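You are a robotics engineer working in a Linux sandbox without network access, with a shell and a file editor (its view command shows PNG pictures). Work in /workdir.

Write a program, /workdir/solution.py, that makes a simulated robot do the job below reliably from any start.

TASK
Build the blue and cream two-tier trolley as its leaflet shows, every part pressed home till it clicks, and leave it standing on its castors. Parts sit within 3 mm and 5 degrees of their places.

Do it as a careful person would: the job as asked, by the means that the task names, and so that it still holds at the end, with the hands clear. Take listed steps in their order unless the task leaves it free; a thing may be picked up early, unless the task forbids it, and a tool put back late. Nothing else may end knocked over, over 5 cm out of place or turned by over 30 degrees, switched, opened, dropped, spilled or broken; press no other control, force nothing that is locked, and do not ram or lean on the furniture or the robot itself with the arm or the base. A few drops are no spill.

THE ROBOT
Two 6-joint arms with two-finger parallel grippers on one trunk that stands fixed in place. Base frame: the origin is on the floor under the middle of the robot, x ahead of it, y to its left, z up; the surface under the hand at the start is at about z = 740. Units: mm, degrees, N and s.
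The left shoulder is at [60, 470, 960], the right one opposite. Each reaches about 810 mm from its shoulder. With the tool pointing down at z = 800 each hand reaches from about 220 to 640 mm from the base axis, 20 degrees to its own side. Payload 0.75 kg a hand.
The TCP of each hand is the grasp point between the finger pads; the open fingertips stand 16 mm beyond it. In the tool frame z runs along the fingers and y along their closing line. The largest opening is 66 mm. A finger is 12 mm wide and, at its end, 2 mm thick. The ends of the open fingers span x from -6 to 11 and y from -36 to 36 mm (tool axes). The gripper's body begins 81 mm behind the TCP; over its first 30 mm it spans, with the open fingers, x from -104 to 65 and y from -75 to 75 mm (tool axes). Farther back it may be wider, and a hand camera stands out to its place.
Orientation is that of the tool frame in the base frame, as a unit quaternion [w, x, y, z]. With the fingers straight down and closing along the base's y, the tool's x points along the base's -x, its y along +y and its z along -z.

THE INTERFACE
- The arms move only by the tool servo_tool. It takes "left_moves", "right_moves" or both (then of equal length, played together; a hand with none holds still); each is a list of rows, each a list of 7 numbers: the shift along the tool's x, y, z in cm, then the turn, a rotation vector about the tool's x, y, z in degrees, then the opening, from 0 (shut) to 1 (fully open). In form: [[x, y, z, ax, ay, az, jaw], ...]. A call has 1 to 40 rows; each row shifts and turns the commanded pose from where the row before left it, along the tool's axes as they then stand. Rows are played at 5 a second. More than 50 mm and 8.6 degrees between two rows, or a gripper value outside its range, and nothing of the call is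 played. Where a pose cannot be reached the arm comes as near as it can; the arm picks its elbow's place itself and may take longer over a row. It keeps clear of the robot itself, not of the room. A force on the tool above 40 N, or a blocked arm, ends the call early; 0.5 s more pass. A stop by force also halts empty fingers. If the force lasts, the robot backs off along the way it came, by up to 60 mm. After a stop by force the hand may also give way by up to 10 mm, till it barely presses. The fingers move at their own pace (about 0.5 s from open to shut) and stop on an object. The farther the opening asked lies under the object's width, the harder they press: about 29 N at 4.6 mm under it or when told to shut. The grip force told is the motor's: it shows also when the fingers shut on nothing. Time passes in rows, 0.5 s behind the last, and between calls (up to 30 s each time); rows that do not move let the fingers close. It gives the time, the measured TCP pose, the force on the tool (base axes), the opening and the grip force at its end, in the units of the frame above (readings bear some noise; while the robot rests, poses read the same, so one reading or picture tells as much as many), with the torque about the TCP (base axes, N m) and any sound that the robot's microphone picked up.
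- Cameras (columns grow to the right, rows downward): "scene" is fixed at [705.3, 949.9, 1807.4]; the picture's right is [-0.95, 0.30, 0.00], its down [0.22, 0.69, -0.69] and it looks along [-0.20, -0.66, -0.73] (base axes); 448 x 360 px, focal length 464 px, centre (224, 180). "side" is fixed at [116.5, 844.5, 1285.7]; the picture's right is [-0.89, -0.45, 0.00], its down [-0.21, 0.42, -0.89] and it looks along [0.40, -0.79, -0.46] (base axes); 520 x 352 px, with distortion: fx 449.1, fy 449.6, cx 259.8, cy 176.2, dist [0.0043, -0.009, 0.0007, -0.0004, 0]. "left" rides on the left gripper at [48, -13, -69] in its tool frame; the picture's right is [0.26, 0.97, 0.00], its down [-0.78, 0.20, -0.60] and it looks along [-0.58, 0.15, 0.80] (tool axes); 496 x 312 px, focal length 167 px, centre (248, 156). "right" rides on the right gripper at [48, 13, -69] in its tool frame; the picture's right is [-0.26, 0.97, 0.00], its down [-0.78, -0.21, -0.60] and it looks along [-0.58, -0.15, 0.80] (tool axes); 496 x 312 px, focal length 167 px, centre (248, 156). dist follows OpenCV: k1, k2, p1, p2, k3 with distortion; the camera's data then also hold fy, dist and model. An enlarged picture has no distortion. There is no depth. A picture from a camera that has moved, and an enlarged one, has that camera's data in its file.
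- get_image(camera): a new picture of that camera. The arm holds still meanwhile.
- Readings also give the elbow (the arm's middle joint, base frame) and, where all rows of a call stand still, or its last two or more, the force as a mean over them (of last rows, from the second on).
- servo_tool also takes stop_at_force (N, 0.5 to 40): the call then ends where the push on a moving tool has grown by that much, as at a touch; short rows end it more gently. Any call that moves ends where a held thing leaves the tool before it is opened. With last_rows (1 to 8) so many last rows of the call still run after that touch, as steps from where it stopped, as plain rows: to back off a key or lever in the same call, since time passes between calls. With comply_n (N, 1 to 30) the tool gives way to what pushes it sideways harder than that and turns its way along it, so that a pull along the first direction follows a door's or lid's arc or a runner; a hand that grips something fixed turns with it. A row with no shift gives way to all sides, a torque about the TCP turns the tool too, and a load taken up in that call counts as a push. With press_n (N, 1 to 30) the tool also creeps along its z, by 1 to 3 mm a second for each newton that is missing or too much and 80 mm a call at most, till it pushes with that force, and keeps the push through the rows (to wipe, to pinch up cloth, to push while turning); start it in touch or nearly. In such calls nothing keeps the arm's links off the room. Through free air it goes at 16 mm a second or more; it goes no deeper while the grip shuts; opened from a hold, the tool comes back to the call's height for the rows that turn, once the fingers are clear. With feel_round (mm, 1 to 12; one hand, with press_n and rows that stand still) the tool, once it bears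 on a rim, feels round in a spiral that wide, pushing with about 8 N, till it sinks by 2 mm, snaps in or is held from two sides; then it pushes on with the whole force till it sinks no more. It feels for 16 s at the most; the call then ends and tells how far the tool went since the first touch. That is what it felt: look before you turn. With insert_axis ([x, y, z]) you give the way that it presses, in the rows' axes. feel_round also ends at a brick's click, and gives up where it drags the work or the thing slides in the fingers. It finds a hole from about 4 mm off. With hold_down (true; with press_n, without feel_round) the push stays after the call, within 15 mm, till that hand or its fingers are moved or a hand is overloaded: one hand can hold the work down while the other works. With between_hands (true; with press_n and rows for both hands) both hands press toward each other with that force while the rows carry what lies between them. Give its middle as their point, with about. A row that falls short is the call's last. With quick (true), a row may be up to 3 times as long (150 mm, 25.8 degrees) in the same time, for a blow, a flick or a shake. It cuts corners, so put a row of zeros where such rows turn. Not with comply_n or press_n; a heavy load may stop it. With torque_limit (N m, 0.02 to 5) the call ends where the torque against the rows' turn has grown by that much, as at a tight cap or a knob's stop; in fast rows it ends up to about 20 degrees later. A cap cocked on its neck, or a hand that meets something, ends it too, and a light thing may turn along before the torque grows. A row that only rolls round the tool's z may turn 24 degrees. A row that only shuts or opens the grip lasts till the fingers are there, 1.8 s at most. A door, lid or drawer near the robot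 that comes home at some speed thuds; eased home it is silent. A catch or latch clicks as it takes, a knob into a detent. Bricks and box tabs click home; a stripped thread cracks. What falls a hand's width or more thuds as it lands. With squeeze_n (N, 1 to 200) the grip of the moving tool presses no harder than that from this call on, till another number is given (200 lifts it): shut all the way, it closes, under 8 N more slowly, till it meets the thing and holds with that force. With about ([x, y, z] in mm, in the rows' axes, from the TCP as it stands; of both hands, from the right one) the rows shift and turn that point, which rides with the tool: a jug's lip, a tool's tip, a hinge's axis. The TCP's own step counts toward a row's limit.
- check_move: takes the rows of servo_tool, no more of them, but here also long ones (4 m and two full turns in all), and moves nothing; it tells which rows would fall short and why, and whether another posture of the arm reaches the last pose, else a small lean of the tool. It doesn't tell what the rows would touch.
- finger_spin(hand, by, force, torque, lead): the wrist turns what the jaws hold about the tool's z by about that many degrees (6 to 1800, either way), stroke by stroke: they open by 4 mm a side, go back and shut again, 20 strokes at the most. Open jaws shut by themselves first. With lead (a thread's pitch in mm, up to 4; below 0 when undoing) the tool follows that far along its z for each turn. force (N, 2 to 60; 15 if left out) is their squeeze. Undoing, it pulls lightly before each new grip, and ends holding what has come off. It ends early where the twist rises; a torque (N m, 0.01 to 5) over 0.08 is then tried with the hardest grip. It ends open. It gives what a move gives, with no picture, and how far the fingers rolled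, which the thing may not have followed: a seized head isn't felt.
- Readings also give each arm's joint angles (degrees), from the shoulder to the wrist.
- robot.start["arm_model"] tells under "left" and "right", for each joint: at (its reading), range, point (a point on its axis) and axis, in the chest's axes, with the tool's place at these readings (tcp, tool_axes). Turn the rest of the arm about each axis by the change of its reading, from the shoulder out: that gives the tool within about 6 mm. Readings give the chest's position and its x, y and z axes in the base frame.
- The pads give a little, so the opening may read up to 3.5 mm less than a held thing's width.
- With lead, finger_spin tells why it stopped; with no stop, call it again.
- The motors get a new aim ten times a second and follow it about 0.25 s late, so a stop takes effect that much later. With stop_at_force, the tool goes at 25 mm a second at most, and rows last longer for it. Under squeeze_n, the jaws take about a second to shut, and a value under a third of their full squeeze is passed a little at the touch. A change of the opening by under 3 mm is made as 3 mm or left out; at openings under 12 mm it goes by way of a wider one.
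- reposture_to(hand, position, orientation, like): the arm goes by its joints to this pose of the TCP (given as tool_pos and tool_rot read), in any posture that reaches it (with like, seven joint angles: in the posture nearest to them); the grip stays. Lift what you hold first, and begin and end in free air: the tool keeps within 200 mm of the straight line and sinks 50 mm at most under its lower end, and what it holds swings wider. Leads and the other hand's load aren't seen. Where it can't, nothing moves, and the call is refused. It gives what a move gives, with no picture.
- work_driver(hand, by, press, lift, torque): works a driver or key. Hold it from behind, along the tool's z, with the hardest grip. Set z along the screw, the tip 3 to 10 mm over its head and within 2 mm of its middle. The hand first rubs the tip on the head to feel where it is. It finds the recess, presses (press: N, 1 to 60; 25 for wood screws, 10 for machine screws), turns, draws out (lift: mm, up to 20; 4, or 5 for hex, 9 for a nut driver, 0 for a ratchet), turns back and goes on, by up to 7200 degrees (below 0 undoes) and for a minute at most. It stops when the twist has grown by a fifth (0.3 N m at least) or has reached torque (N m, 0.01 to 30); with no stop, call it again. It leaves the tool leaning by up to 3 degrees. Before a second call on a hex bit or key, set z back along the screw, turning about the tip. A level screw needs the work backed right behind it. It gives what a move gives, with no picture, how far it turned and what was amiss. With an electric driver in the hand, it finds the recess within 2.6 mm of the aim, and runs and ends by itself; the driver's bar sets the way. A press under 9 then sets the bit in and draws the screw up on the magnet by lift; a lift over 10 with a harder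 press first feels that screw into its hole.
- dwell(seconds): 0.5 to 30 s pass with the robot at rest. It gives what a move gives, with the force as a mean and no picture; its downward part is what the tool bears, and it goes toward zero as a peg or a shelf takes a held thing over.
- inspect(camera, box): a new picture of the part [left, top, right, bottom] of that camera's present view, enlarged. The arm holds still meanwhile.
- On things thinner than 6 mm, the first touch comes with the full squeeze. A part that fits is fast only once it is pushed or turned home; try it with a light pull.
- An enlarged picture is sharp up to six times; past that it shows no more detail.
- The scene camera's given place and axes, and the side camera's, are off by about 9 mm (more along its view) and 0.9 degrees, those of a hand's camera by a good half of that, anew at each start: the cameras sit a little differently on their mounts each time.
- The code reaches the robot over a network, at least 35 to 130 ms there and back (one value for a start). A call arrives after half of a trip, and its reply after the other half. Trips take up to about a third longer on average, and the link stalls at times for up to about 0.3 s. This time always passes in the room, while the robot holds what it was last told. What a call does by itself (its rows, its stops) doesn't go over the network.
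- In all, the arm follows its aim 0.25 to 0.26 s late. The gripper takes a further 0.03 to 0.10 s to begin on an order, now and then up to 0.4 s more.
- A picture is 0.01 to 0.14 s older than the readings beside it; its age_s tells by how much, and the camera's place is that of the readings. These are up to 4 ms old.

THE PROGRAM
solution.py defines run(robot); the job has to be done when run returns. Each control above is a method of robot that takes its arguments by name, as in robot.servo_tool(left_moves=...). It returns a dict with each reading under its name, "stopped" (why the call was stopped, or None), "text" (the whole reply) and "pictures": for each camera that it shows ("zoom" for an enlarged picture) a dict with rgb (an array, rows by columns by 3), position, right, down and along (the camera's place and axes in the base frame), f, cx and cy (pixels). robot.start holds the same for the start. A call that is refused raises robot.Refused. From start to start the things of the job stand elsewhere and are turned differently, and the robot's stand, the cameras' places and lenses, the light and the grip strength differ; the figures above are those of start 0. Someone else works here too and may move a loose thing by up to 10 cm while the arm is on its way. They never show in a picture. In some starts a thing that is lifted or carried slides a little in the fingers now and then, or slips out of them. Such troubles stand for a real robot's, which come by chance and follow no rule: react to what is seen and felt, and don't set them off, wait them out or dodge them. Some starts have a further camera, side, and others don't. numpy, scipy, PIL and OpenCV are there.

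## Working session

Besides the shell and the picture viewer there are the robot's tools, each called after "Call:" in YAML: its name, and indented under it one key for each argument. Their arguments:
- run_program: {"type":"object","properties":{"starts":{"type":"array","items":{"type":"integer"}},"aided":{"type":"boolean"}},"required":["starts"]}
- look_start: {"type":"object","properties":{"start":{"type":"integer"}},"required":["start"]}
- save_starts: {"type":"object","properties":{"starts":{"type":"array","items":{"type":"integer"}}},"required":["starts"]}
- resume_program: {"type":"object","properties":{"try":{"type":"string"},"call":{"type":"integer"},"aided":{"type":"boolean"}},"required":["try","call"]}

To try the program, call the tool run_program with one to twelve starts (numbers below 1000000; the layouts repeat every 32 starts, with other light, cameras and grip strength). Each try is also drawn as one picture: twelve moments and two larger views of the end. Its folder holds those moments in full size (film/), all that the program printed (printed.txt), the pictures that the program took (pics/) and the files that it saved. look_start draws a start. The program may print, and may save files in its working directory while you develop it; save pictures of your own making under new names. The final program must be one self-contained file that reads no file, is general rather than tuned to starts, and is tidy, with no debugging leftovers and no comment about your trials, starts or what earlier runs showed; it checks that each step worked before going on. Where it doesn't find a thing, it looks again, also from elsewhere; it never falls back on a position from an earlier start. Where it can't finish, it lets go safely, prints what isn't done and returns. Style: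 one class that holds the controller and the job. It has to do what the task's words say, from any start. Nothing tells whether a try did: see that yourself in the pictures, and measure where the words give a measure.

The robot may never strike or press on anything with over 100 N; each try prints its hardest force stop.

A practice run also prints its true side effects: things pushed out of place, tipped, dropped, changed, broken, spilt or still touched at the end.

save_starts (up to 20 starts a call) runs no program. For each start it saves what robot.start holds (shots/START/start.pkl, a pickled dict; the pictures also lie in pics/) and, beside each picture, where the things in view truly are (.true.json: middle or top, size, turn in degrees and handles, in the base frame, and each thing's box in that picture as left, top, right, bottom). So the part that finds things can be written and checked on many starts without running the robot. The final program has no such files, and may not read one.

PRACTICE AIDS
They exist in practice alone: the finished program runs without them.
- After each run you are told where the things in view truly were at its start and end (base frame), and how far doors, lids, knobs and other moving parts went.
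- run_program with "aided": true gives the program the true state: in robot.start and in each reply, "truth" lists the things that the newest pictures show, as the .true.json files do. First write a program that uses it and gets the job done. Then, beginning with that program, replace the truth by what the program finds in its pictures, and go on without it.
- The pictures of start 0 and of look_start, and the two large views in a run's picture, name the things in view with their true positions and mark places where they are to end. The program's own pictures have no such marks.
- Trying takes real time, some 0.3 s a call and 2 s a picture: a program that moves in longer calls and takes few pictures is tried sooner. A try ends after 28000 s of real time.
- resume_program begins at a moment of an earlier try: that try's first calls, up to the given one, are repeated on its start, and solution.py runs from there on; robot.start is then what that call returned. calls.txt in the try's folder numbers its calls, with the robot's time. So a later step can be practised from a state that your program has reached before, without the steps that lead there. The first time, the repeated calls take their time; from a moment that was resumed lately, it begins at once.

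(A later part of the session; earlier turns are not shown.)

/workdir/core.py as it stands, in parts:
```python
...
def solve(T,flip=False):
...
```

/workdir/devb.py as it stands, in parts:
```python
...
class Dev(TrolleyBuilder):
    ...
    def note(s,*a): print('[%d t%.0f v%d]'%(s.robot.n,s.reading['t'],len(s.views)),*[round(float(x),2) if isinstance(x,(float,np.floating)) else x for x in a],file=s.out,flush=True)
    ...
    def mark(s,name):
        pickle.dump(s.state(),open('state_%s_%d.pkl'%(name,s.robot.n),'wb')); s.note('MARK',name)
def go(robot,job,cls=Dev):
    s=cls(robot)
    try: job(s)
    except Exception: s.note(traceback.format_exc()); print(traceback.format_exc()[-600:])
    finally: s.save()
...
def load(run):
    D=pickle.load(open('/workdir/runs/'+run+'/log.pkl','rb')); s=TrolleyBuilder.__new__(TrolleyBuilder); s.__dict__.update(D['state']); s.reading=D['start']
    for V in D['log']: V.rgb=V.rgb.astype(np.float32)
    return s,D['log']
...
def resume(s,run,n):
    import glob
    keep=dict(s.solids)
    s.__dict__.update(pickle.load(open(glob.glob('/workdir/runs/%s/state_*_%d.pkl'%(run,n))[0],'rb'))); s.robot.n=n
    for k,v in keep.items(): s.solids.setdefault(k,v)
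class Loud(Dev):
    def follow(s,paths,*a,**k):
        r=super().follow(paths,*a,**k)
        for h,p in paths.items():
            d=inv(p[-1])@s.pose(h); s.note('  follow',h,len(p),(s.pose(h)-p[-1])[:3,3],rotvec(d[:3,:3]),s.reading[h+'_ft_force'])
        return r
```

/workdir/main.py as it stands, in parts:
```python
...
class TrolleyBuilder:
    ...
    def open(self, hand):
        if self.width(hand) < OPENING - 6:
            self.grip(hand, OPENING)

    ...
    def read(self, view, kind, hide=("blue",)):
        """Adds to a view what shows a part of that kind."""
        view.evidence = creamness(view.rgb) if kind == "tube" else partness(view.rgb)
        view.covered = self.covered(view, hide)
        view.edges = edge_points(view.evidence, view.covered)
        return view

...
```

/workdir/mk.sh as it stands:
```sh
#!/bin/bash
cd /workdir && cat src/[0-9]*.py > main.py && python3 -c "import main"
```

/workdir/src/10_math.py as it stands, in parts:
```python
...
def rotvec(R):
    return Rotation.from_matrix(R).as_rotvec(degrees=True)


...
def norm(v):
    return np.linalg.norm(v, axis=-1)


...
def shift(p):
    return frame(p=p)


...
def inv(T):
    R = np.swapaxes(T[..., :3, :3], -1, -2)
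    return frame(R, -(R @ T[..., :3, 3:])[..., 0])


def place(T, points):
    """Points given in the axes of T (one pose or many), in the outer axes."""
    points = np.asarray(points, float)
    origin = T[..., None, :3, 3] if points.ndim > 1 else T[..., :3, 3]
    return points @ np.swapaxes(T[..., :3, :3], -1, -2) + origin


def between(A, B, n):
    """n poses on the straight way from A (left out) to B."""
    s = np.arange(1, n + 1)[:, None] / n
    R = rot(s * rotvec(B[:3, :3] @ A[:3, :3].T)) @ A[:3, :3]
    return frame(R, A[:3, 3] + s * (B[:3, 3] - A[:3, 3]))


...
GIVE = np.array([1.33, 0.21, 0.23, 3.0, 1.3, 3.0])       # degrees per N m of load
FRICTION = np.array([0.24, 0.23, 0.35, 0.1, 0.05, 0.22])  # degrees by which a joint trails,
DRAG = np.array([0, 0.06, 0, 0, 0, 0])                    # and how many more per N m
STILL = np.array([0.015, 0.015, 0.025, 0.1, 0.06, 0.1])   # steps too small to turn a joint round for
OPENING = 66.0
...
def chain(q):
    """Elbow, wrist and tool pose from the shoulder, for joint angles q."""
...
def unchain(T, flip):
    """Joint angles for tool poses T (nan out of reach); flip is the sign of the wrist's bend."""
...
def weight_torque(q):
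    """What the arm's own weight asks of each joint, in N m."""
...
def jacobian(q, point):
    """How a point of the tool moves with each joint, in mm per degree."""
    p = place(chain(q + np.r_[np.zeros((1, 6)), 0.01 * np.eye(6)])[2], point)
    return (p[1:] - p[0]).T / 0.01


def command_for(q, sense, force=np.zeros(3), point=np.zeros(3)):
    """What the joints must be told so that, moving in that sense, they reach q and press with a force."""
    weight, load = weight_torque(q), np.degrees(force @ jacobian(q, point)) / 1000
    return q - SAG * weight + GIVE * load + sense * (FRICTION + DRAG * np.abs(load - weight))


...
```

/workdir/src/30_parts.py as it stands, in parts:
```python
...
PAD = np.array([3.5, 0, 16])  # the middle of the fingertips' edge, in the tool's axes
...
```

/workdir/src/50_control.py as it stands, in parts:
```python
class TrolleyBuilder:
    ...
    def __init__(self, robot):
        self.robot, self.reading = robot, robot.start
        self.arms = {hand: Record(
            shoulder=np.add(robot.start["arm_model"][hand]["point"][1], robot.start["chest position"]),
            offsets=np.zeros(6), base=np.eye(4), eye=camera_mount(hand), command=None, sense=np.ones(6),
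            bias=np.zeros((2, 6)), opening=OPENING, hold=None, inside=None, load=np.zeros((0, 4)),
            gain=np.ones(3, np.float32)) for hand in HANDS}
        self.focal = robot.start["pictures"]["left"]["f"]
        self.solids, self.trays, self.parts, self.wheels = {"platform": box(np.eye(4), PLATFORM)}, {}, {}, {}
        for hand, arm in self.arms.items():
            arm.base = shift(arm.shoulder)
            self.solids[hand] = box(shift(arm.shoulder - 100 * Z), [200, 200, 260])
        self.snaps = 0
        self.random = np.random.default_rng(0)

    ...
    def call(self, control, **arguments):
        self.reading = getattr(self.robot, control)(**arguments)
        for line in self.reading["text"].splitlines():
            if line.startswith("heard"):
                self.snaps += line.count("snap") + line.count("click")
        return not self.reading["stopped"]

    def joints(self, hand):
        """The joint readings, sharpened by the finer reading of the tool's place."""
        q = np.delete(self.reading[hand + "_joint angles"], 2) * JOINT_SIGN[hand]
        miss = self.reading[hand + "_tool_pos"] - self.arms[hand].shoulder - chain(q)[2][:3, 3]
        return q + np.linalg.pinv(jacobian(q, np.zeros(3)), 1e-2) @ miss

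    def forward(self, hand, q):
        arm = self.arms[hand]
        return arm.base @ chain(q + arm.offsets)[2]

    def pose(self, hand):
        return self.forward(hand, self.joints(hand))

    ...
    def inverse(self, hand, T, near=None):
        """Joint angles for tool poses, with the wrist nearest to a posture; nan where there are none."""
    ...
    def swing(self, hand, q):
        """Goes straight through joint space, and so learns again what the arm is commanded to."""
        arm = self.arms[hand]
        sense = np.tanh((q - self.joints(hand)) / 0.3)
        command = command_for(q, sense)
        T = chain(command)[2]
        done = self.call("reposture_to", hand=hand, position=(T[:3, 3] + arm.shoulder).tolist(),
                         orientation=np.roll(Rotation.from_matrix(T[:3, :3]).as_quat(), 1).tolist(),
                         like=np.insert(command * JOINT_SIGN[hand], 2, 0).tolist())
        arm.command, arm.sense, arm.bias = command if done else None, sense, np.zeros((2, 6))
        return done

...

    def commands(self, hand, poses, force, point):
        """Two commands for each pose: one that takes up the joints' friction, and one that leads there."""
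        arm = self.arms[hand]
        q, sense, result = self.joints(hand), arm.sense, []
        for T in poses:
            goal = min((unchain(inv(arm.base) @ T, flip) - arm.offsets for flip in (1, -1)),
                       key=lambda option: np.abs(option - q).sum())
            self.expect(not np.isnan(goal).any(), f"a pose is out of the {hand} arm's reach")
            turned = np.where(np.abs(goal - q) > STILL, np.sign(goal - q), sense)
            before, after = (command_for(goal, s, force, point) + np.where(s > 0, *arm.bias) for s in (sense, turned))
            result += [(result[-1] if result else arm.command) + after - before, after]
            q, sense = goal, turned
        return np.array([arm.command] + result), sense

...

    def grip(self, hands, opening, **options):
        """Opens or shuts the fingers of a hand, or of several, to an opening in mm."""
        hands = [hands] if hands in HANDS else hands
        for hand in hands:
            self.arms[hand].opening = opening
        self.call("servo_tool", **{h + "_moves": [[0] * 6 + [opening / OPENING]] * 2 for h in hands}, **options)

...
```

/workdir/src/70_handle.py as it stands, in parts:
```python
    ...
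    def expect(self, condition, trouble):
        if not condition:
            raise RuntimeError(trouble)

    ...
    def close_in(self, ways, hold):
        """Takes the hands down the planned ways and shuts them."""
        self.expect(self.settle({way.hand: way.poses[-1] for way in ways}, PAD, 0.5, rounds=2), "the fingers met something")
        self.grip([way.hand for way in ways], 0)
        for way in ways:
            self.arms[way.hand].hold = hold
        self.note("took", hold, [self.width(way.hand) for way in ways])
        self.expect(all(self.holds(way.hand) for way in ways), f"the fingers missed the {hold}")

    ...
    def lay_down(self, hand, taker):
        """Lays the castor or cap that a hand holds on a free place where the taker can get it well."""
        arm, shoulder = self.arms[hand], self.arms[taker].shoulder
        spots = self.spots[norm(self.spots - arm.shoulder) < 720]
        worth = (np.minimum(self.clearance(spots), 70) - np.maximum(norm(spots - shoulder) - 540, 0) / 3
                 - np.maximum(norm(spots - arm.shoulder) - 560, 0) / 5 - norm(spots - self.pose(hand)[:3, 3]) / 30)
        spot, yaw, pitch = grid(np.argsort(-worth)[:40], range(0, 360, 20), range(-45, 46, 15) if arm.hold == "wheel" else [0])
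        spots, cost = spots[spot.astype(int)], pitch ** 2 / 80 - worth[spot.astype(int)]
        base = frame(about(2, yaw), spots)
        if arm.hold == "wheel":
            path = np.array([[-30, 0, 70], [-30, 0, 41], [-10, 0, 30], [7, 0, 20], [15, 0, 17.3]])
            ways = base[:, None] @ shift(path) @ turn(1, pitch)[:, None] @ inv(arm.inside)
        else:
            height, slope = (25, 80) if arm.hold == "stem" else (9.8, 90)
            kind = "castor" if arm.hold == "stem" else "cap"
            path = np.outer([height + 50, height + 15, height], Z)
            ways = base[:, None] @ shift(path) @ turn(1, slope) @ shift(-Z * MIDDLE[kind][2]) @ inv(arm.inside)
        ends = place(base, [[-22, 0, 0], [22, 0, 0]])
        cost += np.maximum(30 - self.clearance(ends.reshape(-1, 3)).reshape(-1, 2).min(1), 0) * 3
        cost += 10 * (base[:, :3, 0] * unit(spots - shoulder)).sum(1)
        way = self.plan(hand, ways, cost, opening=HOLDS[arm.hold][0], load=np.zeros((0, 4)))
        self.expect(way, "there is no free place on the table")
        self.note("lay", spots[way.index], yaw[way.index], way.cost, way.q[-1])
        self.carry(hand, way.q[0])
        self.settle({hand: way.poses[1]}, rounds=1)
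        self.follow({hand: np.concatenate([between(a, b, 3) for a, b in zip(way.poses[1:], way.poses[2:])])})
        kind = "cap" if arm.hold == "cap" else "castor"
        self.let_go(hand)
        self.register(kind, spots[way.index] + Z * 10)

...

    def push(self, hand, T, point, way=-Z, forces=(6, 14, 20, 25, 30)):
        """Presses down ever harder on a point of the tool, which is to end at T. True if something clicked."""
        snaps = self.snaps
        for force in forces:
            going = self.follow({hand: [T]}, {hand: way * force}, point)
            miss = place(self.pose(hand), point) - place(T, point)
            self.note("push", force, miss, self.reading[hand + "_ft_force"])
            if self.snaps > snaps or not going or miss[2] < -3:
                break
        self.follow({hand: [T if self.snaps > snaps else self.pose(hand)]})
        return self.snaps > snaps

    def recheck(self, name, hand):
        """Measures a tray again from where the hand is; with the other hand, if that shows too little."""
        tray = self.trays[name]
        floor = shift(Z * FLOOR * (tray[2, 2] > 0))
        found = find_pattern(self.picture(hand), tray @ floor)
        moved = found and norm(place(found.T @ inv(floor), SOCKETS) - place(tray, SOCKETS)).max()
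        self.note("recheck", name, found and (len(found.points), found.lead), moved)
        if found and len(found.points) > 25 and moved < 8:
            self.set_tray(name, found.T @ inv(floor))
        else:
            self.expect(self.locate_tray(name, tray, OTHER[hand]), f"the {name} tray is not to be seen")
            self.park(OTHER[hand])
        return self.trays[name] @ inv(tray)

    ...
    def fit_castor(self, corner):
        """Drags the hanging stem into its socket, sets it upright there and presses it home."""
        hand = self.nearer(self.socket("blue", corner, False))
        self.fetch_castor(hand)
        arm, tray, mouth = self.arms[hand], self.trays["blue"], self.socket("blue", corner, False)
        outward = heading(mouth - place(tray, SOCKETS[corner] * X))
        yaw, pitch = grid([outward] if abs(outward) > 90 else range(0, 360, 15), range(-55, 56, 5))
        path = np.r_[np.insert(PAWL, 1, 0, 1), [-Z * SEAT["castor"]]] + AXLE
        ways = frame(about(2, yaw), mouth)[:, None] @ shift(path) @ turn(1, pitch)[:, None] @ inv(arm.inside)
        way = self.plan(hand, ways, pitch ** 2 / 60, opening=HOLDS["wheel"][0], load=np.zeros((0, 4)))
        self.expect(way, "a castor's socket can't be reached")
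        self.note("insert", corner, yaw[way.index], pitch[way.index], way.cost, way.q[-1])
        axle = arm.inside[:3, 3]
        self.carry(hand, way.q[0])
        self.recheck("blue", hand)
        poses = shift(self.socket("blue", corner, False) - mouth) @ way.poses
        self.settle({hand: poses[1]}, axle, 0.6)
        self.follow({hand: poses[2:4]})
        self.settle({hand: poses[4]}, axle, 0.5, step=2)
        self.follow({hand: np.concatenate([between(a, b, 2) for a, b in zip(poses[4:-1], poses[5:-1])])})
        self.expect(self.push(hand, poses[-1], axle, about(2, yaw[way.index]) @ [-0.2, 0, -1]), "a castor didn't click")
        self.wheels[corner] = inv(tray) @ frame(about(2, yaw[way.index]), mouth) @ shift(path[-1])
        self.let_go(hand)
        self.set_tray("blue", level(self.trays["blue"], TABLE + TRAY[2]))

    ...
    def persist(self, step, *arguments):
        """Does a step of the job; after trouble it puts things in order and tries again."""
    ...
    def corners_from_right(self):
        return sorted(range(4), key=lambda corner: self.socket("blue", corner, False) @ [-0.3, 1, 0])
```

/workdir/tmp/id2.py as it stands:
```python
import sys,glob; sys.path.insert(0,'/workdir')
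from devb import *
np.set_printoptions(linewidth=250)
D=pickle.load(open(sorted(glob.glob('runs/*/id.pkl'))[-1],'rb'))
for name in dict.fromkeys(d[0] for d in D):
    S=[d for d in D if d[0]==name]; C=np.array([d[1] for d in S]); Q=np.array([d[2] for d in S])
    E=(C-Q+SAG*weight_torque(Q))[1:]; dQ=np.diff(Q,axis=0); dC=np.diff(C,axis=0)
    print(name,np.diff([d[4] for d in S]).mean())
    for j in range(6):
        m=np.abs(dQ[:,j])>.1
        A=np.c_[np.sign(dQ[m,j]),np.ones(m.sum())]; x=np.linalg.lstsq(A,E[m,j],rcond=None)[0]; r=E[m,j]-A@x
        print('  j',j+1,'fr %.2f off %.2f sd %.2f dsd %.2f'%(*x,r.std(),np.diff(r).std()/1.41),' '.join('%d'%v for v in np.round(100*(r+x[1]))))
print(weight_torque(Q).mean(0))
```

```bash
cd /workdir && python3 tmp/id2.py
```

```text
one 1.1750000000000007
  j 1 fr 0.21 off 0.03 sd 0.10 dsd 0.07 -1 -3 4 2 2 -1 12 7 -9 5 -1 -10 -4 -8 18 29
  j 2 fr 0.78 off -0.16 sd 0.23 dsd 0.14 -18 -4 6 -17 -22 -4 10 24 6 -25 -1 -16 -56 -48 -53 -35
  j 3 fr 0.56 off 0.16 sd 0.36 dsd 0.23 -8 -30 -35 15 6 3 -9 -32 14 48 0 10 86 70 70 40
  j 4 fr 0.06 off 0.04 sd 0.23 dsd 0.23 -9 19 36 16 15 29 -29 -5 24 -25 -9 9 -13 31 13 -46
  j 5 fr 0.19 off 0.04 sd 0.23 dsd 0.16 42 44 33 9 9 -1 -15 20 3 -36 -7 20 -16 -29 -21 1
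  j 6 fr 0.39 off 0.15 sd 0.23 dsd 0.19 14 -4 -16 0 5 -23 19 36 6 34 6 9 42 4 47 67
t.6x8 2.5687499999999996
  j 1 fr 0.23 off -0.03 sd 0.08 dsd 0.08 -3 -5 -4 -12 7 -3 -6 7 -4 0 -8 -4 -20 -7 15 1
  j 2 fr 0.82 off 0.02 sd 0.17 dsd 0.18 -9 -15 19 -13 -11 -17 24 -6 -26 7 9 30 -13 11 21 17
  j 3 fr 0.47 off -0.03 sd 0.27 dsd 0.26 21 32 -16 10 11 32 -41 6 43 -5 -27 -57 1 -28 -16 -14
  j 4 fr 0.12 off 0.08 sd 0.14 dsd 0.15 18 13 1 29 -9 -18 21 12 -12 -11 21 4 18 25 8 11
  j 5 fr 0.07 off 0.04 sd 0.19 dsd 0.20 -15 -18 25 0 5 -21 26 2 -26 -3 19 47 -6 19 6 7
  j 6 fr 0.23 off -0.05 sd 0.20 dsd 0.18 -6 -6 -17 -3 -10 -23 -21 1 19 6 -27 -10 -25 -21 51 18
t.75x16 4.175000000000001
  j 1 fr 0.22 off 0.00 sd 0.06 dsd 0.05 3 -1 -3 -10 -7 2 2 13 -4 -4 -1 0 10 8 2 -5
  j 2 fr 0.73 off -0.05 sd 0.13 dsd 0.12 -18 -22 -5 -11 10 0 -25 -19 11 4 -24 5 13 -1 -1 4
  j 3 fr 0.42 off 0.02 sd 0.19 dsd 0.20 22 14 -14 11 -21 -4 30 19 -29 -5 44 -5 -16 -10 1 -4
  j 4 fr 0.12 off 0.18 sd 0.13 dsd 0.12 -16 18 4 18 32 19 25 13 31 28 21 28 23 -6 25 27
  j 5 fr 0.08 off 0.09 sd 0.19 dsd 0.18 4 -3 26 33 31 10 -19 7 39 -2 -36 14 17 20 9 -9
  j 6 fr 0.27 off 0.02 sd 0.16 dsd 0.17 19 11 -29 1 3 4 -7 10 -7 -14 -8 -20 42 11 0 12
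c t.6x8 2.5749999999999993
  j 1 fr 0.26 off -0.07 sd 0.05 dsd 0.05 -7 -7 3 -8 -4 -5 -1 -5 -3 -6 -15 -8 -14 -6 -16 -11
  j 2 fr 0.79 off 0.06 sd 0.07 dsd 0.05 -11 3 6 7 11 6 18 15 11 9 1 2 0 9 14 -2
  j 3 fr 0.48 off -0.21 sd 0.13 dsd 0.09 0 -13 -29 -24 -20 -25 -43 -50 -28 -24 -9 -9 -11 -21 -24 2
  j 4 fr 0.13 off 0.07 sd 0.11 dsd 0.14 2 8 -8 13 4 17 2 20 -5 0 36 6 8 -11 16 1
  j 5 fr 0.07 off 0.23 sd 0.17 dsd 0.11 13 19 48 36 29 29 49 47 33 15 -9 8 1 26 18 2
  j 6 fr 0.39 off 0.01 sd 0.14 dsd 0.11 4 8 26 8 13 11 10 -1 12 4 -25 12 -5 -15 -25 -19
c t.75x16 4.175000000000001
  j 1 fr 0.24 off 0.03 sd 0.05 dsd 0.04 -2 -4 -6 3 7 0 6 7 9 1 3 3 8 9 -6 1
  j 2 fr 0.78 off -0.01 sd 0.10 dsd 0.08 -9 -10 -16 -7 18 5 -5 -6 -15 -8 6 18 6 -2 7 1
  j 3 fr 0.48 off -0.04 sd 0.21 dsd 0.16 20 13 34 8 -37 -4 -8 2 12 16 -17 -51 -23 -1 -10 -11
  j 4 fr 0.11 off 0.02 sd 0.11 dsd 0.10 12 31 15 7 -2 6 -10 -2 -7 1 -4 5 6 -14 8 -17
  j 5 fr 0.06 off 0.07 sd 0.21 dsd 0.17 -25 -6 -28 8 47 16 26 15 -7 -13 25 43 21 -4 -4 -4
  j 6 fr 0.38 off 0.17 sd 0.12 dsd 0.07 3 0 -6 2 21 13 26 27 26 27 33 26 13 31 16 9
even30 6.96875
  j 1 fr 0.22 off -0.01 sd 0.22 dsd 0.12 -5 8 -2 25 37 31 8 4 0 4 -8 -33 -3 -12 -39 -39
  j 2 fr 0.79 off 0.41 sd 0.42 dsd 0.14 -39 -31 -7 -20 20 21 66 82 81 86 56 65 82 60 68 64
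  j 3 fr 0.50 off -0.45 sd 0.63 dsd 0.19 84 71 21 11 -24 -16 -70 -109 -126 -117 -82 -92 -103 -70 -59 -36
  j 4 fr 0.07 off 0.26 sd 0.30 dsd 0.20 12 -11 40 1 -25 -2 -2 19 40 19 67 71 25 34 52 78
  j 5 fr 0.04 off -0.12 sd 0.41 dsd 0.17 -68 -73 -35 -6 -14 -12 15 48 56 33 7 25 0 -32 -54 -77
  j 6 fr 0.29 off 0.14 sd 0.28 dsd 0.23 1 24 9 52 58 50 17 32 17 8 -7 -38 48 1 -32 -16
[0.   7.53 3.8  0.04 0.27 0.  ]
```

```bash
cd /workdir && cat > tmp/id3.py <<'EOF'
import sys,glob; sys.path.insert(0,'/workdir')
from devb import *
np.set_printoptions(linewidth=250)
D=pickle.load(open('runs/029_start0/id.pkl','rb'))+pickle.load(open('runs/030_start0/id.pkl','rb'))
def J6(q):
    T=chain(q+np.r_[np.zeros((1,6)),.01*np.eye(6)])[2]
    return np.c_[np.degrees((T[1:,:3,3]-T[0,:3,3])/.01)/1000,rotvec(T[1:,:3,:3]@T[0,:3,:3].T)/.01].T
import re
Q=np.array([d[2] for d in D]); W=np.array([d[3] for d in D]); C=np.array([d[1] for d in D])
Fm=np.array([eval(re.search(r'right_mean force: (.*)',d[5]).group(1)) for d in D])
print('F noise',(W[:,:3]-Fm).std(0)); W[:,:3]=Fm
dQ=np.r_[np.zeros((1,6)),np.diff(Q,axis=0)]; same=np.r_[False,[a[0]==b[0] for a,b in zip(D,D[1:])]]
Js=np.array([J6(q) for q in Q])
def report(name,tau):
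    out=name
    for j in range(tau.shape[1]):
        m=same&(np.abs(dQ[:,j])>.15); A=np.c_[np.sign(dQ[m,j]),np.ones(m.sum())]; x=np.linalg.lstsq(A,tau[m,j],rcond=None)[0]
        out+='  | %.2f %+.2f sd %.3f'%(*x,(tau[m,j]-A@x).std())
    print(out)
report('JT',-np.einsum('nij,ni->nj',Js,W))
for lam in (0,1e-4,1e-3,3e-3,1e-2):
    report('pos %g'%lam,-np.array([np.linalg.solve(J[:3,:3],(J[:3]@J[:3].T+lam*np.eye(3))@w[:3]) for J,w in zip(Js,W)]))
for lam in (1e-4,1e-3,3e-3,1e-2,3e-2):
  for sc in (1,.3,.1):
    S=np.diag([1,1,1,sc,sc,sc])
    report('6d %g %g'%(lam,sc),-np.array([np.linalg.solve(S@J,(S@J@J.T@S+lam*np.eye(6))@np.linalg.solve(S,w)) for J,w in zip(Js,W)]))
# free regression on the states where all joints moved
m=same&(np.abs(dQ)>.1).all(1); print(m.sum())
m=same&(np.abs(dQ[:,:3])>.1).all(1)&(np.arange(len(D))<120); A=np.c_[np.sign(dQ[m]),np.ones(m.sum())]; x=np.linalg.lstsq(A,W[m],rcond=None)[0]; print(m.sum()); print(x); print((W[m]-A@x).std(0)); print(Js[5].T)
EOF
python3 tmp/id3.py
```

```text
F noise [0.83 0.65 0.55]
JT  | 0.31 -0.01 sd 0.162  | -0.40 -0.37 sd 0.537  | 2.62 -0.14 sd 0.514  | 0.02 -0.00 sd 0.110  | -1.30 +0.09 sd 1.331  | 0.08 -0.00 sd 0.031
pos 0  | 0.41 -0.01 sd 0.188  | 0.30 -0.39 sd 0.380  | 4.21 -0.16 sd 0.895
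pos 0.0001  | 0.41 -0.01 sd 0.188  | 0.30 -0.39 sd 0.379  | 4.21 -0.16 sd 0.897
pos 0.001  | 0.41 -0.01 sd 0.188  | 0.33 -0.39 sd 0.374  | 4.25 -0.16 sd 0.907
pos 0.003  | 0.41 -0.01 sd 0.188  | 0.38 -0.40 sd 0.363  | 4.35 -0.15 sd 0.930
pos 0.01  | 0.42 -0.01 sd 0.190  | 0.59 -0.42 sd 0.325  | 4.67 -0.14 sd 1.012
6d 0.0001 1  | 0.31 -0.01 sd 0.162  | -0.39 -0.37 sd 0.536  | 2.63 -0.14 sd 0.515  | 0.02 -0.00 sd 0.110  | -1.30 +0.09 sd 1.329  | 0.08 -0.00 sd 0.031
6d 0.0001 0.3  | 0.31 -0.01 sd 0.162  | -0.39 -0.37 sd 0.536  | 2.63 -0.14 sd 0.515  | 0.02 -0.00 sd 0.110  | -1.30 +0.09 sd 1.329  | 0.08 -0.00 sd 0.031
6d 0.0001 0.1  | 0.31 -0.01 sd 0.162  | -0.39 -0.37 sd 0.536  | 2.63 -0.14 sd 0.516  | 0.02 -0.00 sd 0.110  | -1.30 +0.09 sd 1.329  | 0.08 -0.00 sd 0.031
6d 0.001 1  | 0.31 -0.01 sd 0.162  | -0.36 -0.38 sd 0.527  | 2.69 -0.14 sd 0.531  | 0.02 -0.00 sd 0.110  | -1.28 +0.09 sd 1.308  | 0.07 -0.00 sd 0.031
6d 0.001 0.3  | 0.31 -0.01 sd 0.162  | -0.36 -0.38 sd 0.527  | 2.69 -0.14 sd 0.532  | 0.02 -0.00 sd 0.110  | -1.28 +0.09 sd 1.308  | 0.08 -0.00 sd 0.031
6d 0.001 0.1  | 0.31 -0.01 sd 0.162  | -0.36 -0.38 sd 0.525  | 2.70 -0.14 sd 0.534  | 0.02 -0.00 sd 0.109  | -1.27 +0.09 sd 1.310  | 0.08 -0.00 sd 0.034
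6d 0.003 1  | 0.31 -0.01 sd 0.163  | -0.27 -0.38 sd 0.507  | 2.84 -0.14 sd 0.567  | 0.02 -0.00 sd 0.109  | -1.23 +0.09 sd 1.262  | 0.07 -0.00 sd 0.032
6d 0.003 0.3  | 0.31 -0.01 sd 0.162  | -0.27 -0.38 sd 0.507  | 2.84 -0.14 sd 0.568  | 0.02 -0.00 sd 0.109  | -1.23 +0.09 sd 1.263  | 0.08 -0.00 sd 0.033
6d 0.003 0.1  | 0.31 -0.01 sd 0.162  | -0.27 -0.38 sd 0.500  | 2.85 -0.14 sd 0.576  | 0.03 -0.00 sd 0.108  | -1.20 +0.09 sd 1.267  | 0.10 -0.00 sd 0.042
6d 0.01 1  | 0.32 -0.01 sd 0.164  | 0.02 -0.40 sd 0.439  | 3.36 -0.14 sd 0.693  | 0.03 -0.00 sd 0.108  | -1.07 +0.09 sd 1.102  | 0.07 +0.00 sd 0.043
6d 0.01 0.3  | 0.32 -0.01 sd 0.164  | 0.02 -0.40 sd 0.437  | 3.37 -0.14 sd 0.696  | 0.03 -0.00 sd 0.107  | -1.06 +0.09 sd 1.104  | 0.08 +0.00 sd 0.046
6d 0.01 0.1  | 0.32 -0.01 sd 0.162  | 0.02 -0.40 sd 0.418  | 3.40 -0.15 sd 0.727  | 0.05 -0.00 sd 0.110  | -0.98 +0.08 sd 1.124  | 0.16 -0.00 sd 0.080
6d 0.03 1  | 0.34 -0.01 sd 0.169  | 0.84 -0.45 sd 0.266  | 4.85 -0.14 sd 1.063  | 0.06 -0.01 sd 0.109  | -0.60 +0.09 sd 0.650  | 0.07 +0.00 sd 0.101
6d 0.03 0.3  | 0.34 -0.01 sd 0.169  | 0.85 -0.45 sd 0.260  | 4.86 -0.15 sd 1.071  | 0.06 -0.01 sd 0.109  | -0.57 +0.08 sd 0.659  | 0.09 +0.00 sd 0.108
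6d 0.03 0.1  | 0.35 -0.01 sd 0.166  | 0.87 -0.44 sd 0.250  | 4.97 -0.16 sd 1.175  | 0.11 -0.00 sd 0.164  | -0.35 +0.08 sd 0.803  | 0.32 -0.01 sd 0.203
129
41
[[-0.07 -0.39  0.07  0.01 -0.02  0.02]
 [-4.57 -3.08  1.37 -0.    0.01 -0.01]
 [ 4.72  3.29  1.78  0.    0.01 -0.01]
 [ 0.18  0.08  0.17 -0.01 -0.01  0.02]
 [-0.68 -0.45 -0.39  0.04 -0.06  0.  ]
 [ 0.5  -0.03 -0.08 -0.03  0.    0.07]
 [ 0.43  0.34 -0.57 -0.01  0.01  0.  ]]
[0.98 0.7  0.35 0.02 0.03 0.02]
[[-0.33  0.51  0.   -0.    0.    1.  ]
 [-0.04 -0.03 -0.61 -0.56  0.83  0.  ]
 [-0.21 -0.14 -0.37 -0.56  0.83  0.  ]
 [-0.09  0.13 -0.01  0.8   0.55 -0.23]
 [-0.14 -0.11 -0.08 -0.58  0.81 -0.09]
 [ 0.    0.    0.    0.38  0.17 -0.91]]
```

```bash
cd /workdir && python3 - <<'EOF'
p='src/10_math.py'; t=open(p).read()
t=t.replace("FRICTION = np.array([0.24, 0.23, 0.35, 0.1, 0.05, 0.22])","FRICTION = np.array([0.22, 0.25, 0.27, 0.1, 0.07, 0.26])").replace("DRAG = np.array([0, 0.06, 0, 0, 0, 0])                    #","DRAG = np.array([0, 0.064, 0.055, 0, 0, 0])               #")
t=t.replace("STILL = np.array([0.015, 0.015, 0.025, 0.1, 0.06, 0.1])   #","STILL = np.array([0.015, 0.015, 0.025, 0.03, 0.02, 0.1])  #")
t=t.replace('''def command_for(q, sense, force=np.zeros(3), point=np.zeros(3)):
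    """What the joints must be told so that, moving in that sense, they reach q and press with a force."""
    weight, load = weight_torque(q), np.degrees(force @ jacobian(q, point)) / 1000
''','''def command_for(q, sense, load=0):
    """What the joints must be told so that, moving in that sense, they reach q and exert a load."""
    weight = weight_torque(q)
''')
open(p,'w').write(t)
p='src/50_control.py'; t=open(p).read()
t=t.replace("            bias=np.zeros((2, 6)), opening","            opening")
t=t.replace("arm.command, arm.sense, arm.bias = command if done else None, sense, np.zeros((2, 6))","arm.command, arm.sense = command if done else None, sense")
a=t.index("    def commands(self"); b=t.index("    def grip(self")
t=t[:a]+'''    def play(self, commands, **options):
        """Plays equally long lists of joint commands, each from the arm's present one. False if stopped."""
        q = np.array([[self.arms[hand].command, *commands[hand]] for hand in commands])
        needed = np.r_[True, (np.abs(np.diff(q, axis=1))[..., :3] > 0.1).any((0, 2))] | (np.arange(q.shape[1]) % 2 == 0)
        needed[-1] = True
        aims = chain(q[:, needed])[2]
        steps = inv(aims[:, :-1]) @ aims[:, 1:]
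        turns = norm(rotvec(steps[..., :3, :3].reshape(-1, 3, 3))).reshape(steps.shape[:2])
        parts = np.maximum(turns / 5, norm(steps[..., :3, 3]) / 25).max(0).astype(int) + 1
        rows = {}
        for hand, moves in zip(commands, steps):
            pieces = [np.r_[[np.eye(4)], between(np.eye(4), move, n)] for move, n in zip(moves, parts)]
            moves = np.concatenate([inv(p[:-1]) @ p[1:] for p in pieces] + [[np.eye(4)] * 2])
            rows[hand] = np.c_[moves[:, :3, 3] / 10, rotvec(moves[:, :3, :3]),
                               np.full(len(moves), self.arms[hand].opening / OPENING)].tolist()
        done = all(self.call("servo_tool", **{h + "_moves": rows[h][first:first + 40] for h in rows}, **options)
                   for first in range(0, parts.sum() + 2, 40))
        for hand in commands:
            self.arms[hand].command = commands[hand][-1] if done else None
        return done

    def follow(self, paths, **options):
        """Takes one or both hands through equally long lists of poses. False if the call was stopped.

        Wherever a joint turns round, a row of its own first takes up the joint's friction.
        """
        commands = {}
        for hand, poses in paths.items():
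            arm, q = self.arms[hand], self.joints(hand)
            if arm.command is None:
                self.swing(hand, q)
            last, drift = arm.command, np.clip(arm.command - command_for(q, arm.sense), -1.5, 1.5)
            commands[hand] = []
            for T in poses:
                goal = min((unchain(inv(arm.base) @ T, flip) - arm.offsets for flip in (1, -1)),
                           key=lambda option: np.abs(option - q).sum())
                self.expect(not np.isnan(goal).any(), f"a pose is out of the {hand} arm's reach")
                sense = np.where(np.abs(goal - q) > STILL, np.sign(goal - q), arm.sense)
                before, after = command_for(goal, arm.sense) + drift, command_for(goal, sense) + drift
                commands[hand] += [last + after - before, after]
                last, q, arm.sense = after, goal, sense
        return self.play(commands, **options)

    def glide(self, goals, step=10, **options):
        """Moves one or both hands along straight lines, by about step mm a row."""
        ways = [inv(self.pose(hand)) @ T for hand, T in goals.items()]
        n = int(max(max(norm(T[:3, 3]) / step, norm(rotvec(T[:3, :3])) / 4) for T in ways)) + 1
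        return self.follow({hand: between(self.pose(hand), T, n) for hand, T in goals.items()}, **options)

    def eased(self, hand, T, point, weights):
        """A pose that brings a point of the tool to its place at T, and spares the stiff joints a reversal.

        The weights tell how many mm a degree about each of the tool's axes is worth.
        """
        q = self.joints(hand)
        moves = inv(self.pose(hand)) @ np.r_[self.forward(hand, q + 0.01 * np.eye(6)), [T]]
        effects = np.c_[place(moves, point) - point, rotvec(moves[:, :3, :3]) * weights]
        options = []
        for free in product((1, 0), repeat=3):
            J = effects[:6].T / 0.01 * [*free, 1, 1, 1]
            change = np.linalg.solve(J.T @ J + 0.02 * np.eye(6), J.T @ effects[6])
            turned = (change * self.arms[hand].sense < -STILL)[:3]
            options.append((norm(J @ change - effects[6]) ** 2 + turned @ [0.4, 1.2, 1.2], change))
        return self.forward(hand, q + min(options, key=lambda option: option[0])[1])

    def creep(self, hand, poses, point, weights=0.6):
        """Takes a point of the tool through close poses, with a fresh reading before each."""
        return all(self.follow({hand: [self.eased(hand, T, point, weights)]}, comply_n=30) for T in poses)

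    def settle(self, hand, T, point=np.zeros(3), tolerance=0.4, weights=0.6):
        """Glides to a pose in free air and corrects what is left over. False if it doesn't get there."""
        def miss():
            return norm(place(self.pose(hand), point) - place(T, point))

        if miss() > 4 and not self.glide({hand: T}, 6, comply_n=30):
            return False
        for _ in range(5):
            if not tolerance < miss() < 15 or not self.creep(hand, [T], point, weights):
                break
        return miss() < 3

'''+t[b:]
open(p,'w').write(t)
p='src/70_handle.py'; t=open(p).read()
t=t.replace('''        self.expect(self.settle({way.hand: way.poses[-1] for way in ways}, PAD, 0.5, rounds=2), "the fingers met something")
''','''        for way in ways:
            self.expect(self.settle(way.hand, way.poses[-1], PAD, 0.6), "the fingers met something")
''')
t=t.replace("self.settle({hand: way.poses[1]}, rounds=1)","self.settle(hand, way.poses[1], tolerance=1.5)")
a=t.index("    def push(self"); b=t.index("    def recheck")
t=t[:a]+'''    def push(self, hand, T, point, way=-Z, forces=(5, 11, 17, 23, 29)):
        """Presses ever harder on a point of the tool, which is to end at T. True if something clicked."""
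        arm, snaps, q = self.arms[hand], self.snaps, self.joints(hand)
        J = jacobian(q + arm.offsets, point)
        load = np.degrees(way @ J) / 1000
        sense = np.where(np.abs(load) > 0.05, np.sign(load), arm.sense)
        drift = np.clip(arm.command - command_for(q, arm.sense), -1, 1)
        aim, miss = T, place(self.pose(hand), point) - place(T, point)
        for force in forces:
            aim = shift(-0.6 * miss * [1, 1, 0]) @ aim
            going = self.play({hand: [command_for(self.inverse(hand, aim), sense, force * load) + drift]})
            miss = place(self.pose(hand), point) - place(T, point)
            self.note("push", force, miss, self.reading[hand + "_ft_force"])
            if self.snaps > snaps or not going or miss[2] < -3 or norm(miss[:2]) > 8:
                break
        if arm.command is not None:
            arm.sense = 0 * sense
            self.play({hand: [command_for(self.joints(hand), arm.sense) + drift]})
        return self.snaps > snaps

'''+t[b:]
a=t.index("        self.settle({hand: poses[1]}, axle, 0.6)"); b=t.index("        self.expect(self.push(hand, poses[-1]")
t=t[:a]+'''        self.settle(hand, poses[1], axle, 1.5)
        self.creep(hand, poses[2:-1], axle, [1, 0.2, 0.3])
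'''+t[b:]
open(p,'w').write(t)
p='src/30_parts.py'; t=open(p).read()
a=t.index("PAWL ="); b=t.index("SEAT =")
t=t[:a]+'''PAWL = np.array([[-4, 35], [-4, 11], [-6, 7], [-7.5, 4.5], [-9, 2.5], [-11, 0.8], [-13.3, -0.1], [-15.2, -0.6],
                 [-15.2, -2.6], [-15, -5], [-12, -5.6], [-8.5, -7], [-4.5, -9.5], [-1, -12.5]])
'''+t[b:]
open(p,'w').write(t)
p='devb.py'; t=open(p).read()
a=t.index("class Loud")
t=t[:a]+'''class Loud(Dev):
    def creep(s,hand,poses,point,*a,**k):
        for T in poses:
            r=super().creep(hand,[T],point,*a,**k); s.note('  creep',place(s.pose(hand),point)-place(T,point),rotvec((inv(T)@s.pose(hand))[:3,:3]),s.arms[hand].sense.round().astype(int),s.reading[hand+'_ft_force'])
            if not r: return r
        return True
'''
open(p,'w').write(t)
EOF
./mk.sh && cat > solution.py <<'EOF'
import sys; sys.path.insert(0,'/workdir')
from devb import *
def job(s):
    resume(s,'028_start0',106)
    for c in s.corners_from_right()[:2]:
        s.persist(s.fit_castor,c)
        s.mark('castor')
def run(robot): go(robot,job,Loud)
EOF
```

```text
(no output)
```

Call:
resume_program:
  try: "028_start0"
  call: 106

```text
start 0: the program ran to its end; ended at 824 s after 534 calls; force stops 0; side effects: none; picture: runs/031_start0/film.png
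truly, at the start (base frame, mm): blue trolley tray middle [500.0, 10.0, 757.0], turned -90.0 degrees; blue castor middle [653.0, 357.0, 749.0], turned -80.0 degrees; blue castor middle [557.0, 454.0, 749.0], turned -161.0 degrees; blue castor middle [470.0, 187.0, 749.0], turned -168.0 degrees; blue castor middle [366.0, 138.0, 749.0], turned -135.0 degrees; cream tube middle [520.0, 388.0, 762.0], turned -90.0 degrees; cream tube middle [520.0, 343.0, 762.0], turned -90.0 degrees; cream tube middle [520.0, 298.0, 762.0], turned -90.0 degrees; cream tube middle [520.0, 253.0, 762.0], turned -90.0 degrees; cream trolley tray middle [480.0, -361.0, 757.0], turned -6.0 degrees; blue end cap middle [575.0, 190.0, 749.0], turned 80.0 degrees; blue end cap middle [374.0, 17.0, 749.0], turned -43.0 degrees; blue end cap middle [395.0, -175.0, 749.0], turned 48.0 degrees; blue end cap middle [269.0, -2.0, 749.0], turned 119.0 degrees; fourth blue castor swivel middle [382.0, 154.0, 755.0], turned to 0.3 degrees (shut 0.0, open 360.0); fourth blue castor wheel middle [386.0, 158.0, 756.0], turned to -2.8 degrees (shut 0.0, open 360.0)
truly, at the end (base frame, mm): blue trolley tray middle [534.0, 23.0, 757.0], turned -78.0 degrees; blue castor middle [653.0, 357.0, 749.0], turned -80.0 degrees; blue castor middle [557.0, 454.0, 749.0], turned -161.0 degrees; blue castor middle [486.0, -131.0, 768.0], turned 27.0 degrees; blue castor middle [641.0, -97.0, 768.0], turned 54.0 degrees; cream tube middle [520.0, 388.0, 762.0], turned -90.0 degrees; cream tube middle [520.0, 343.0, 762.0], turned -90.0 degrees; cream tube middle [520.0, 298.0, 762.0], turned -90.0 degrees; cream tube middle [520.0, 253.0, 762.0], turned -90.0 degrees; cream trolley tray middle [480.0, -361.0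, 757.0], turned -6.0 degrees; blue end cap middle [563.0, 195.0, 749.0], turned 174.0 degrees; blue end cap middle [374.0, 17.0, 749.0], turned -43.0 degrees; blue end cap middle [395.0, -175.0, 749.0], turned 48.0 degrees; blue end cap middle [269.0, -2.0, 749.0], turned 119.0 degrees; third blue castor wheel middle [477.0, -132.0, 796.0], turned to -161.7 degrees (shut 0.0, open 360.0); third blue castor swivel middle [479.0, -132.0, 790.0], turned to -15.1 degrees (shut 0.0, open 360.0)
truly, parts that move: fourth blue castor swivel turns from 0 (shut) to 360 (open) degrees: 0.3 at the start, -16.5 to 3.9 on the way, -14.2 at the end; fourth blue castor wheel turns from 0 (shut) to 360 (open) degrees: -2.8 at the start, -198.6 to -2.8 on the way, -171.4 at the end; third blue castor swivel turns from 0 (shut) to 360 (open) degrees: 0.3 at the start, -18.8 to 2.1 on the way, -15.1 at the end; third blue castor wheel turns from 0 (shut) to 360 (open) degrees: -1.9 at the start, -189.6 to -1.6 on the way, -161.7 at the end; second blue castor swivel turns from 0 (shut) to 360 (open) degrees: 0.3 at the start, 0.3 to 0.3 on the way, 0.3 at the end; second blue castor wheel turns from 0 (shut) to 360 (open) degrees: -1.9 at the start, -1.9 to -1.9 on the way, -1.9 at the end
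Trouble: a castor didn't click.
Trouble: a castor didn't click.
Trouble: a castor didn't click.
Trouble: a castor didn't click.
Trouble: a castor didn't click.
Trouble: a castor didn't click.
Trouble: a castor didn't click.
```

```bash
cd /workdir && grep -v "examine\|last look" $(ls -d runs/* | tail -1)/notes.txt | cut -c1-130 | head -80
```

```text
[122 t137 v4]   creep [-0.15  0.06 -0.65] [-0.26  0.14 -0.12] [ 1  1  1  1 -1 -1] [0.3, -2.0, 2.1]
[123 t138 v4]   creep [ 0.06  0.58 -1.06] [-0.2   0.21 -0.09] [ 1  1  1  1 -1 -1] [-0.5, -0.1, 3.3]
[124 t140 v4]   creep [ 0.19  0.27 -0.88] [-0.41  0.55  0.22] [-1  1  1  1  1 -1] [1.6, -0.7, 1.8]
[125 t141 v4]   creep [-0.57  1.02 -0.11] [-0.25  1.35  0.06] [-1  1  1  1  1 -1] [-1.6, 2.7, 2.6]
[126 t142 v4]   creep [-0.18  0.23 -0.59] [-0.46  1.33  0.16] [-1  1  1  1 -1 -1] [-1.5, 2.8, 2.6]
[127 t143 v4] took wheel [22.5]
[128 t146 v4] lay [297. 140. 740.] 240.0 -16.41 [ -54.77   31.63  106.12   -2.37   45.53 -118.52]
[131 t152 v4]   creep [-1.24  0.91 -1.24] [-0.09 -0.69  0.23] [-1  1  1  1 -1 -1] [-1.9, 3.9, 3.2]
[132 t153 v4]   creep [-0.04 -0.94  0.03] [ 0.64 -0.69 -0.03] [-1 -1  1  1 -1 -1] [3.8, -4.4, -2.6]
[153 t181 v8]   creep [ 0.13 -0.03 -0.02] [ 0.32  0.11 -0.06] [ 1  1 -1 -1  1  1] [-5.4, -13.2, 3.4]
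[154 t182 v8] took wheel [23.2]
[155 t185 v8] insert 2 210.0 20.0 14.68 [34.45 52.77 57.56 -4.76 52.1   7.22]
[159 t188 v9] recheck blue (51, np.float64(3.625635320191904)) 1.54
[161 t192 v9]   creep [ 0.03 -0.91 -2.05] [ 0.21  0.24 -0.27] [-1  1  1 -1 -1 -1] [2.3, 2.2, 1.9]
[162 t193 v9]   creep [-0.93 -1.02 -1.76] [0.14 0.48 0.28] [-1 -1  1  1 -1  1] [2.7, 2.0, -3.5]
[163 t195 v9]   creep [-0.79 -0.44 -0.52] [0.04 0.31 0.03] [-1 -1  1  1 -1 -1] [4.5, 3.6, -2.0]
[164 t196 v9]   creep [1.34 1.62 3.79] [-0.23 -1.49 -0.24] [-1 -1  1 -1 -1 -1] [7.4, 5.2, -2.3]
[165 t197 v9]   creep [0.47 0.4  1.24] [-0.13 -2.16 -0.08] [-1 -1  1 -1 -1  1] [9.4, 5.9, -2.3]
[166 t198 v9]   creep [-0.53 -1.11 -1.43] [ 0.04 -2.75  0.01] [-1 -1  1 -1 -1  1] [6.3, 3.8, -3.1]
[167 t199 v9]   creep [1.06 0.37 2.31] [-0.12 -3.98  0.28] [-1 -1  1  1 -1  1] [7.9, 5.4, -2.1]
[168 t200 v9]   creep [0.2  0.73 1.46] [-0.34 -5.01  0.2 ] [-1 -1  1  1 -1 -1] [10.3, 7.7, -1.9]
[169 t202 v9]   creep [0.22 0.42 1.94] [-0.32 -5.85 -0.06] [-1 -1  1 -1 -1 -1] [7.5, 6.4, -0.6]
[170 t203 v9]   creep [1.75 0.46 3.79] [-0.13 -6.78  0.04] [-1 -1  1 -1 -1  1] [7.7, 5.5, 0.5]
[171 t204 v9]   creep [ 2.57 -0.34  5.51] [-0.35 -7.4   0.61] [-1 -1  1  1 -1  1] [8.8, 6.7, 3.2]
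[172 t205 v9]   creep [2.5  0.02 5.8 ] [ 0.13 -7.26 -0.28] [ 1 -1  1 -1  1  1] [8.2, 4.8, 5.7]
[173 t206 v9]   creep [2.55 0.34 6.67] [ 0.12 -6.84 -0.11] [ 1 -1  1  1 -1  1] [6.5, 2.8, 8.0]
[174 t208 v9]   creep [1.7  0.38 7.7 ] [-0.09 -6.51  0.19] [ 1 -1  1  1 -1  1] [3.7, 1.9, 10.2]
[175 t209 v9]   creep [-8.72  2.06 -6.11] [-0.25 -5.02 -0.59] [ 1 -1  1 -1 -1  1] [3.7, 2.2, 2.3]
[176 t210 v9] push 5 [-2.92  3.99 -5.75] [-9.4, -4.6, 9.5]
[177 t211 v9] TROUBLE a castor didn't click
[178 t214 v9] lay [ 307. -200.  740.] 220.0 -64.35 [ 49.17  25.25 119.21  -3.34  37.94  11.22]
[188 t230 v10] tray blue 139 [513.9   12.31 773.86] [ 0. -0. -1.] 91.09
[191 t234 v11] tray blue 108 [513.56  13.06 773.92] [-0.  0. -1.] 91.15
[208 t254 v15]   creep [-1.7  -0.54 -1.69] [0.   0.08 0.17] [ 1  1  1  1 -1  1] [-0.1, 0.2, 1.9]
[209 t256 v15]   creep [-1.22 -0.16 -0.73] [0.11 0.32 0.07] [ 1  1 -1 -1  1  1] [-3.5, -3.2, 0.9]
[210 t257 v15]   creep [1.06 0.04 0.31] [ 0.5   0.18 -0.19] [ 1  1 -1 -1  1  1] [-2.4, -3.3, 1.7]
[211 t258 v15]   creep [0.   0.64 0.54] [0.21 0.44 0.41] [ 1  1 -1  1  1  1] [-3.4, -4.8, 1.4]
[212 t259 v15]   creep [0.43 0.7  0.63] [ 0.26  0.4  -0.27] [ 1  1 -1 -1  1 -1] [-3.5, -4.2, 1.9]
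[213 t261 v15] took wheel [22.5]
[214 t263 v15] insert 2 210.0 25.0 16.98 [34.51 51.03 62.38 -5.4  44.03  7.79]
[218 t267 v16] recheck blue (48, np.float64(3.6346526616950285)) 1.33
[220 t270 v16]   creep [-0.68 -0.59 -2.63] [ 0.09 -0.28 -0.14] [-1  1  1 -1 -1 -1] [1.7, 0.9, 1.4]
[221 t271 v16]   creep [-0.88 -0.19 -0.05] [-0.08 -0.73  0.01] [-1  1  1  1 -1 -1] [-0.5, -0.1, 1.0]
[222 t272 v16]   creep [0.59 0.2  1.62] [-0.   -1.64 -0.13] [-1  1  1 -1 -1 -1] [-1.2, -0.2, 2.1]
[223 t274 v16]   creep [1.02 0.34 1.2 ] [-0.   -2.44 -0.11] [-1  1  1 -1 -1  1] [1.8, 1.7, 2.5]
[224 t275 v16]   creep [-0.66 -0.73  1.11] [-0.01 -2.52 -0.  ] [-1  1  1 -1 -1  1] [-4.7, -2.3, 4.3]
[225 t276 v16]   creep [ 0.68 -0.02  1.61] [-0.02 -3.52  0.13] [-1  1  1 -1 -1  1] [-5.4, -3.9, 5.4]
[226 t277 v16]   creep [1.43 0.07 3.38] [-0.24 -3.63  0.43] [-1  1  1  1 -1 -1] [-8.5, -6.4, 6.3]
[227 t278 v16]   creep [3.13 0.86 5.55] [-0.31 -4.11  0.15] [-1  1  1  1  1 -1] [-1.9, -0.5, 7.2]
[228 t280 v16]   creep [2.7  0.07 5.26] [-0.53 -2.64  0.22] [-1  1  1  1  1 -1] [-5.3, -3.8, 11.0]
[229 t281 v16]   creep [1.98 0.42 6.18] [ 0.09 -1.39 -0.08] [ 1  1  1 -1  1  1] [-2.4, -2.8, 14.8]
[230 t282 v16]   creep [4.4  1.57 8.27] [ 0.06 -1.19  0.31] [1 1 1 1 1 1] [0.2, -0.9, 16.9]
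[231 t283 v16]   creep [-3.85 -1.06 -8.79] [-0.07  1.1  -0.26] [ 1  1  1  1 -1 -1] [6.2, 3.3, 10.7]
[232 t284 v16] push 5 [-3.41 -0.52 -6.3 ] [2.0, -0.3, 11.4]
[233 t286 v16] TROUBLE a castor didn't click
[234 t288 v16] lay [ 307. -200.  740.] 220.0 -65.03 [ 49.17  25.17 119.18  -3.34  38.05  11.22]
[238 t294 v16]   creep [ 0.15 -1.21 -1.2 ] [-0.23  0.11 -0.33] [-1  1  1  1 -1 -1] [-0.1, 0.0, 1.6]
[239 t295 v16]   creep [-0.06 -0.11 -0.64] [-0.52  0.   -0.04] [-1 -1  1  1 -1 -1] [2.5, 3.3, -3.8]
[246 t306 v17] tray blue 136 [523.05  17.11 774.03] [ 0. -0. -1.] 94.44
[249 t310 v18] tray blue 113 [523.84  16.49 774.47] [-0. -0. -1.] 94.39
[266 t330 v22] took wheel [22.5]
[267 t333 v22] insert 2 210.0 30.0 23.39 [34.41 52.26 62.02 -6.02 38.18  8.21]
[271 t337 v23] recheck blue (38, np.float64(2.6219231686322146)) 1.12
[273 t340 v23]   creep [ 0.52 -1.38  1.45] [ 0.08 -0.75 -0.23] [-1  1  1 -1 -1  0] [1.3, 1.3, 1.9]
[274 t341 v23]   creep [-0.2   0.13 -0.69] [-0.4  -1.17  0.11] [-1  1  1  1 -1 -1] [0.6, 1.0, 2.9]
[275 t343 v23]   creep [ 0.1  -1.33 -0.61] [-0.05 -1.49 -0.46] [-1  1  1 -1 -1 -1] [-0.7, -0.1, 2.8]
[276 t344 v23]   creep [-0.68 -0.34 -1.65] [-0.46 -2.    0.73] [-1  1  1  1 -1  1] [-2.1, -1.4, 1.6]
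[277 t345 v23]   creep [0.65 0.85 1.67] [-0.59 -3.32 -0.08] [-1  1  1 -1 -1 -1] [0.1, -0.3, 2.7]
[278 t346 v23]   creep [-0.53 -0.95 -0.99] [-0.32 -3.33 -0.19] [-1  1  1 -1 -1  1] [-2.5, -1.2, 2.2]
[279 t347 v23]   creep [-0.67 -0.39 -1.23] [-0.55 -3.36  0.16] [-1  1  1  1 -1  1] [-2.7, -1.0, 1.8]
[280 t348 v23]   creep [-0.59 -0.59 -0.04] [-0.58 -3.25  0.27] [-1  1  1 -1 -1  1] [-5.5, -3.9, 2.2]
[281 t350 v23]   creep [2.85 1.12 0.8 ] [ 0.28 -3.61 -0.15] [ 1  1  1 -1  1  1] [3.1, 1.2, 2.0]
[282 t351 v23]   creep [0.19 1.44 1.  ] [-0.04 -1.14 -0.23] [ 1  1 -1  1  1 -1] [-5.9, -4.2, 1.2]
[283 t352 v23]   creep [0.05 0.45 1.41] [0.19 0.6  0.09] [ 1  1 -1 -1  1  1] [-8.0, -6.2, 0.6]
[284 t354 v23]   creep [0.87 1.61 2.79] [ 0.26  1.3  -0.25] [ 1  1 -1 -1  1 -1] [-4.1, -2.7, 1.5]
[285 t355 v23] push 5 [-1.33 -0.1   0.89] [8.1, 6.1, 8.5]
[286 t356 v23] push 11 [-1.97 -0.35  0.75] [-1.9, 0.2, 12.2]
[287 t357 v23] push 17 [-2.41 -0.72  0.62] [-0.9, -1.8, 15.7]
[288 t358 v23] push 23 [-2.53 -0.87  0.5 ] [-2.0, -0.6, 23.0]
[289 t359 v23] push 29 [-2.36 -0.91  0.48] [-8.1, -5.5, 30.0]
```

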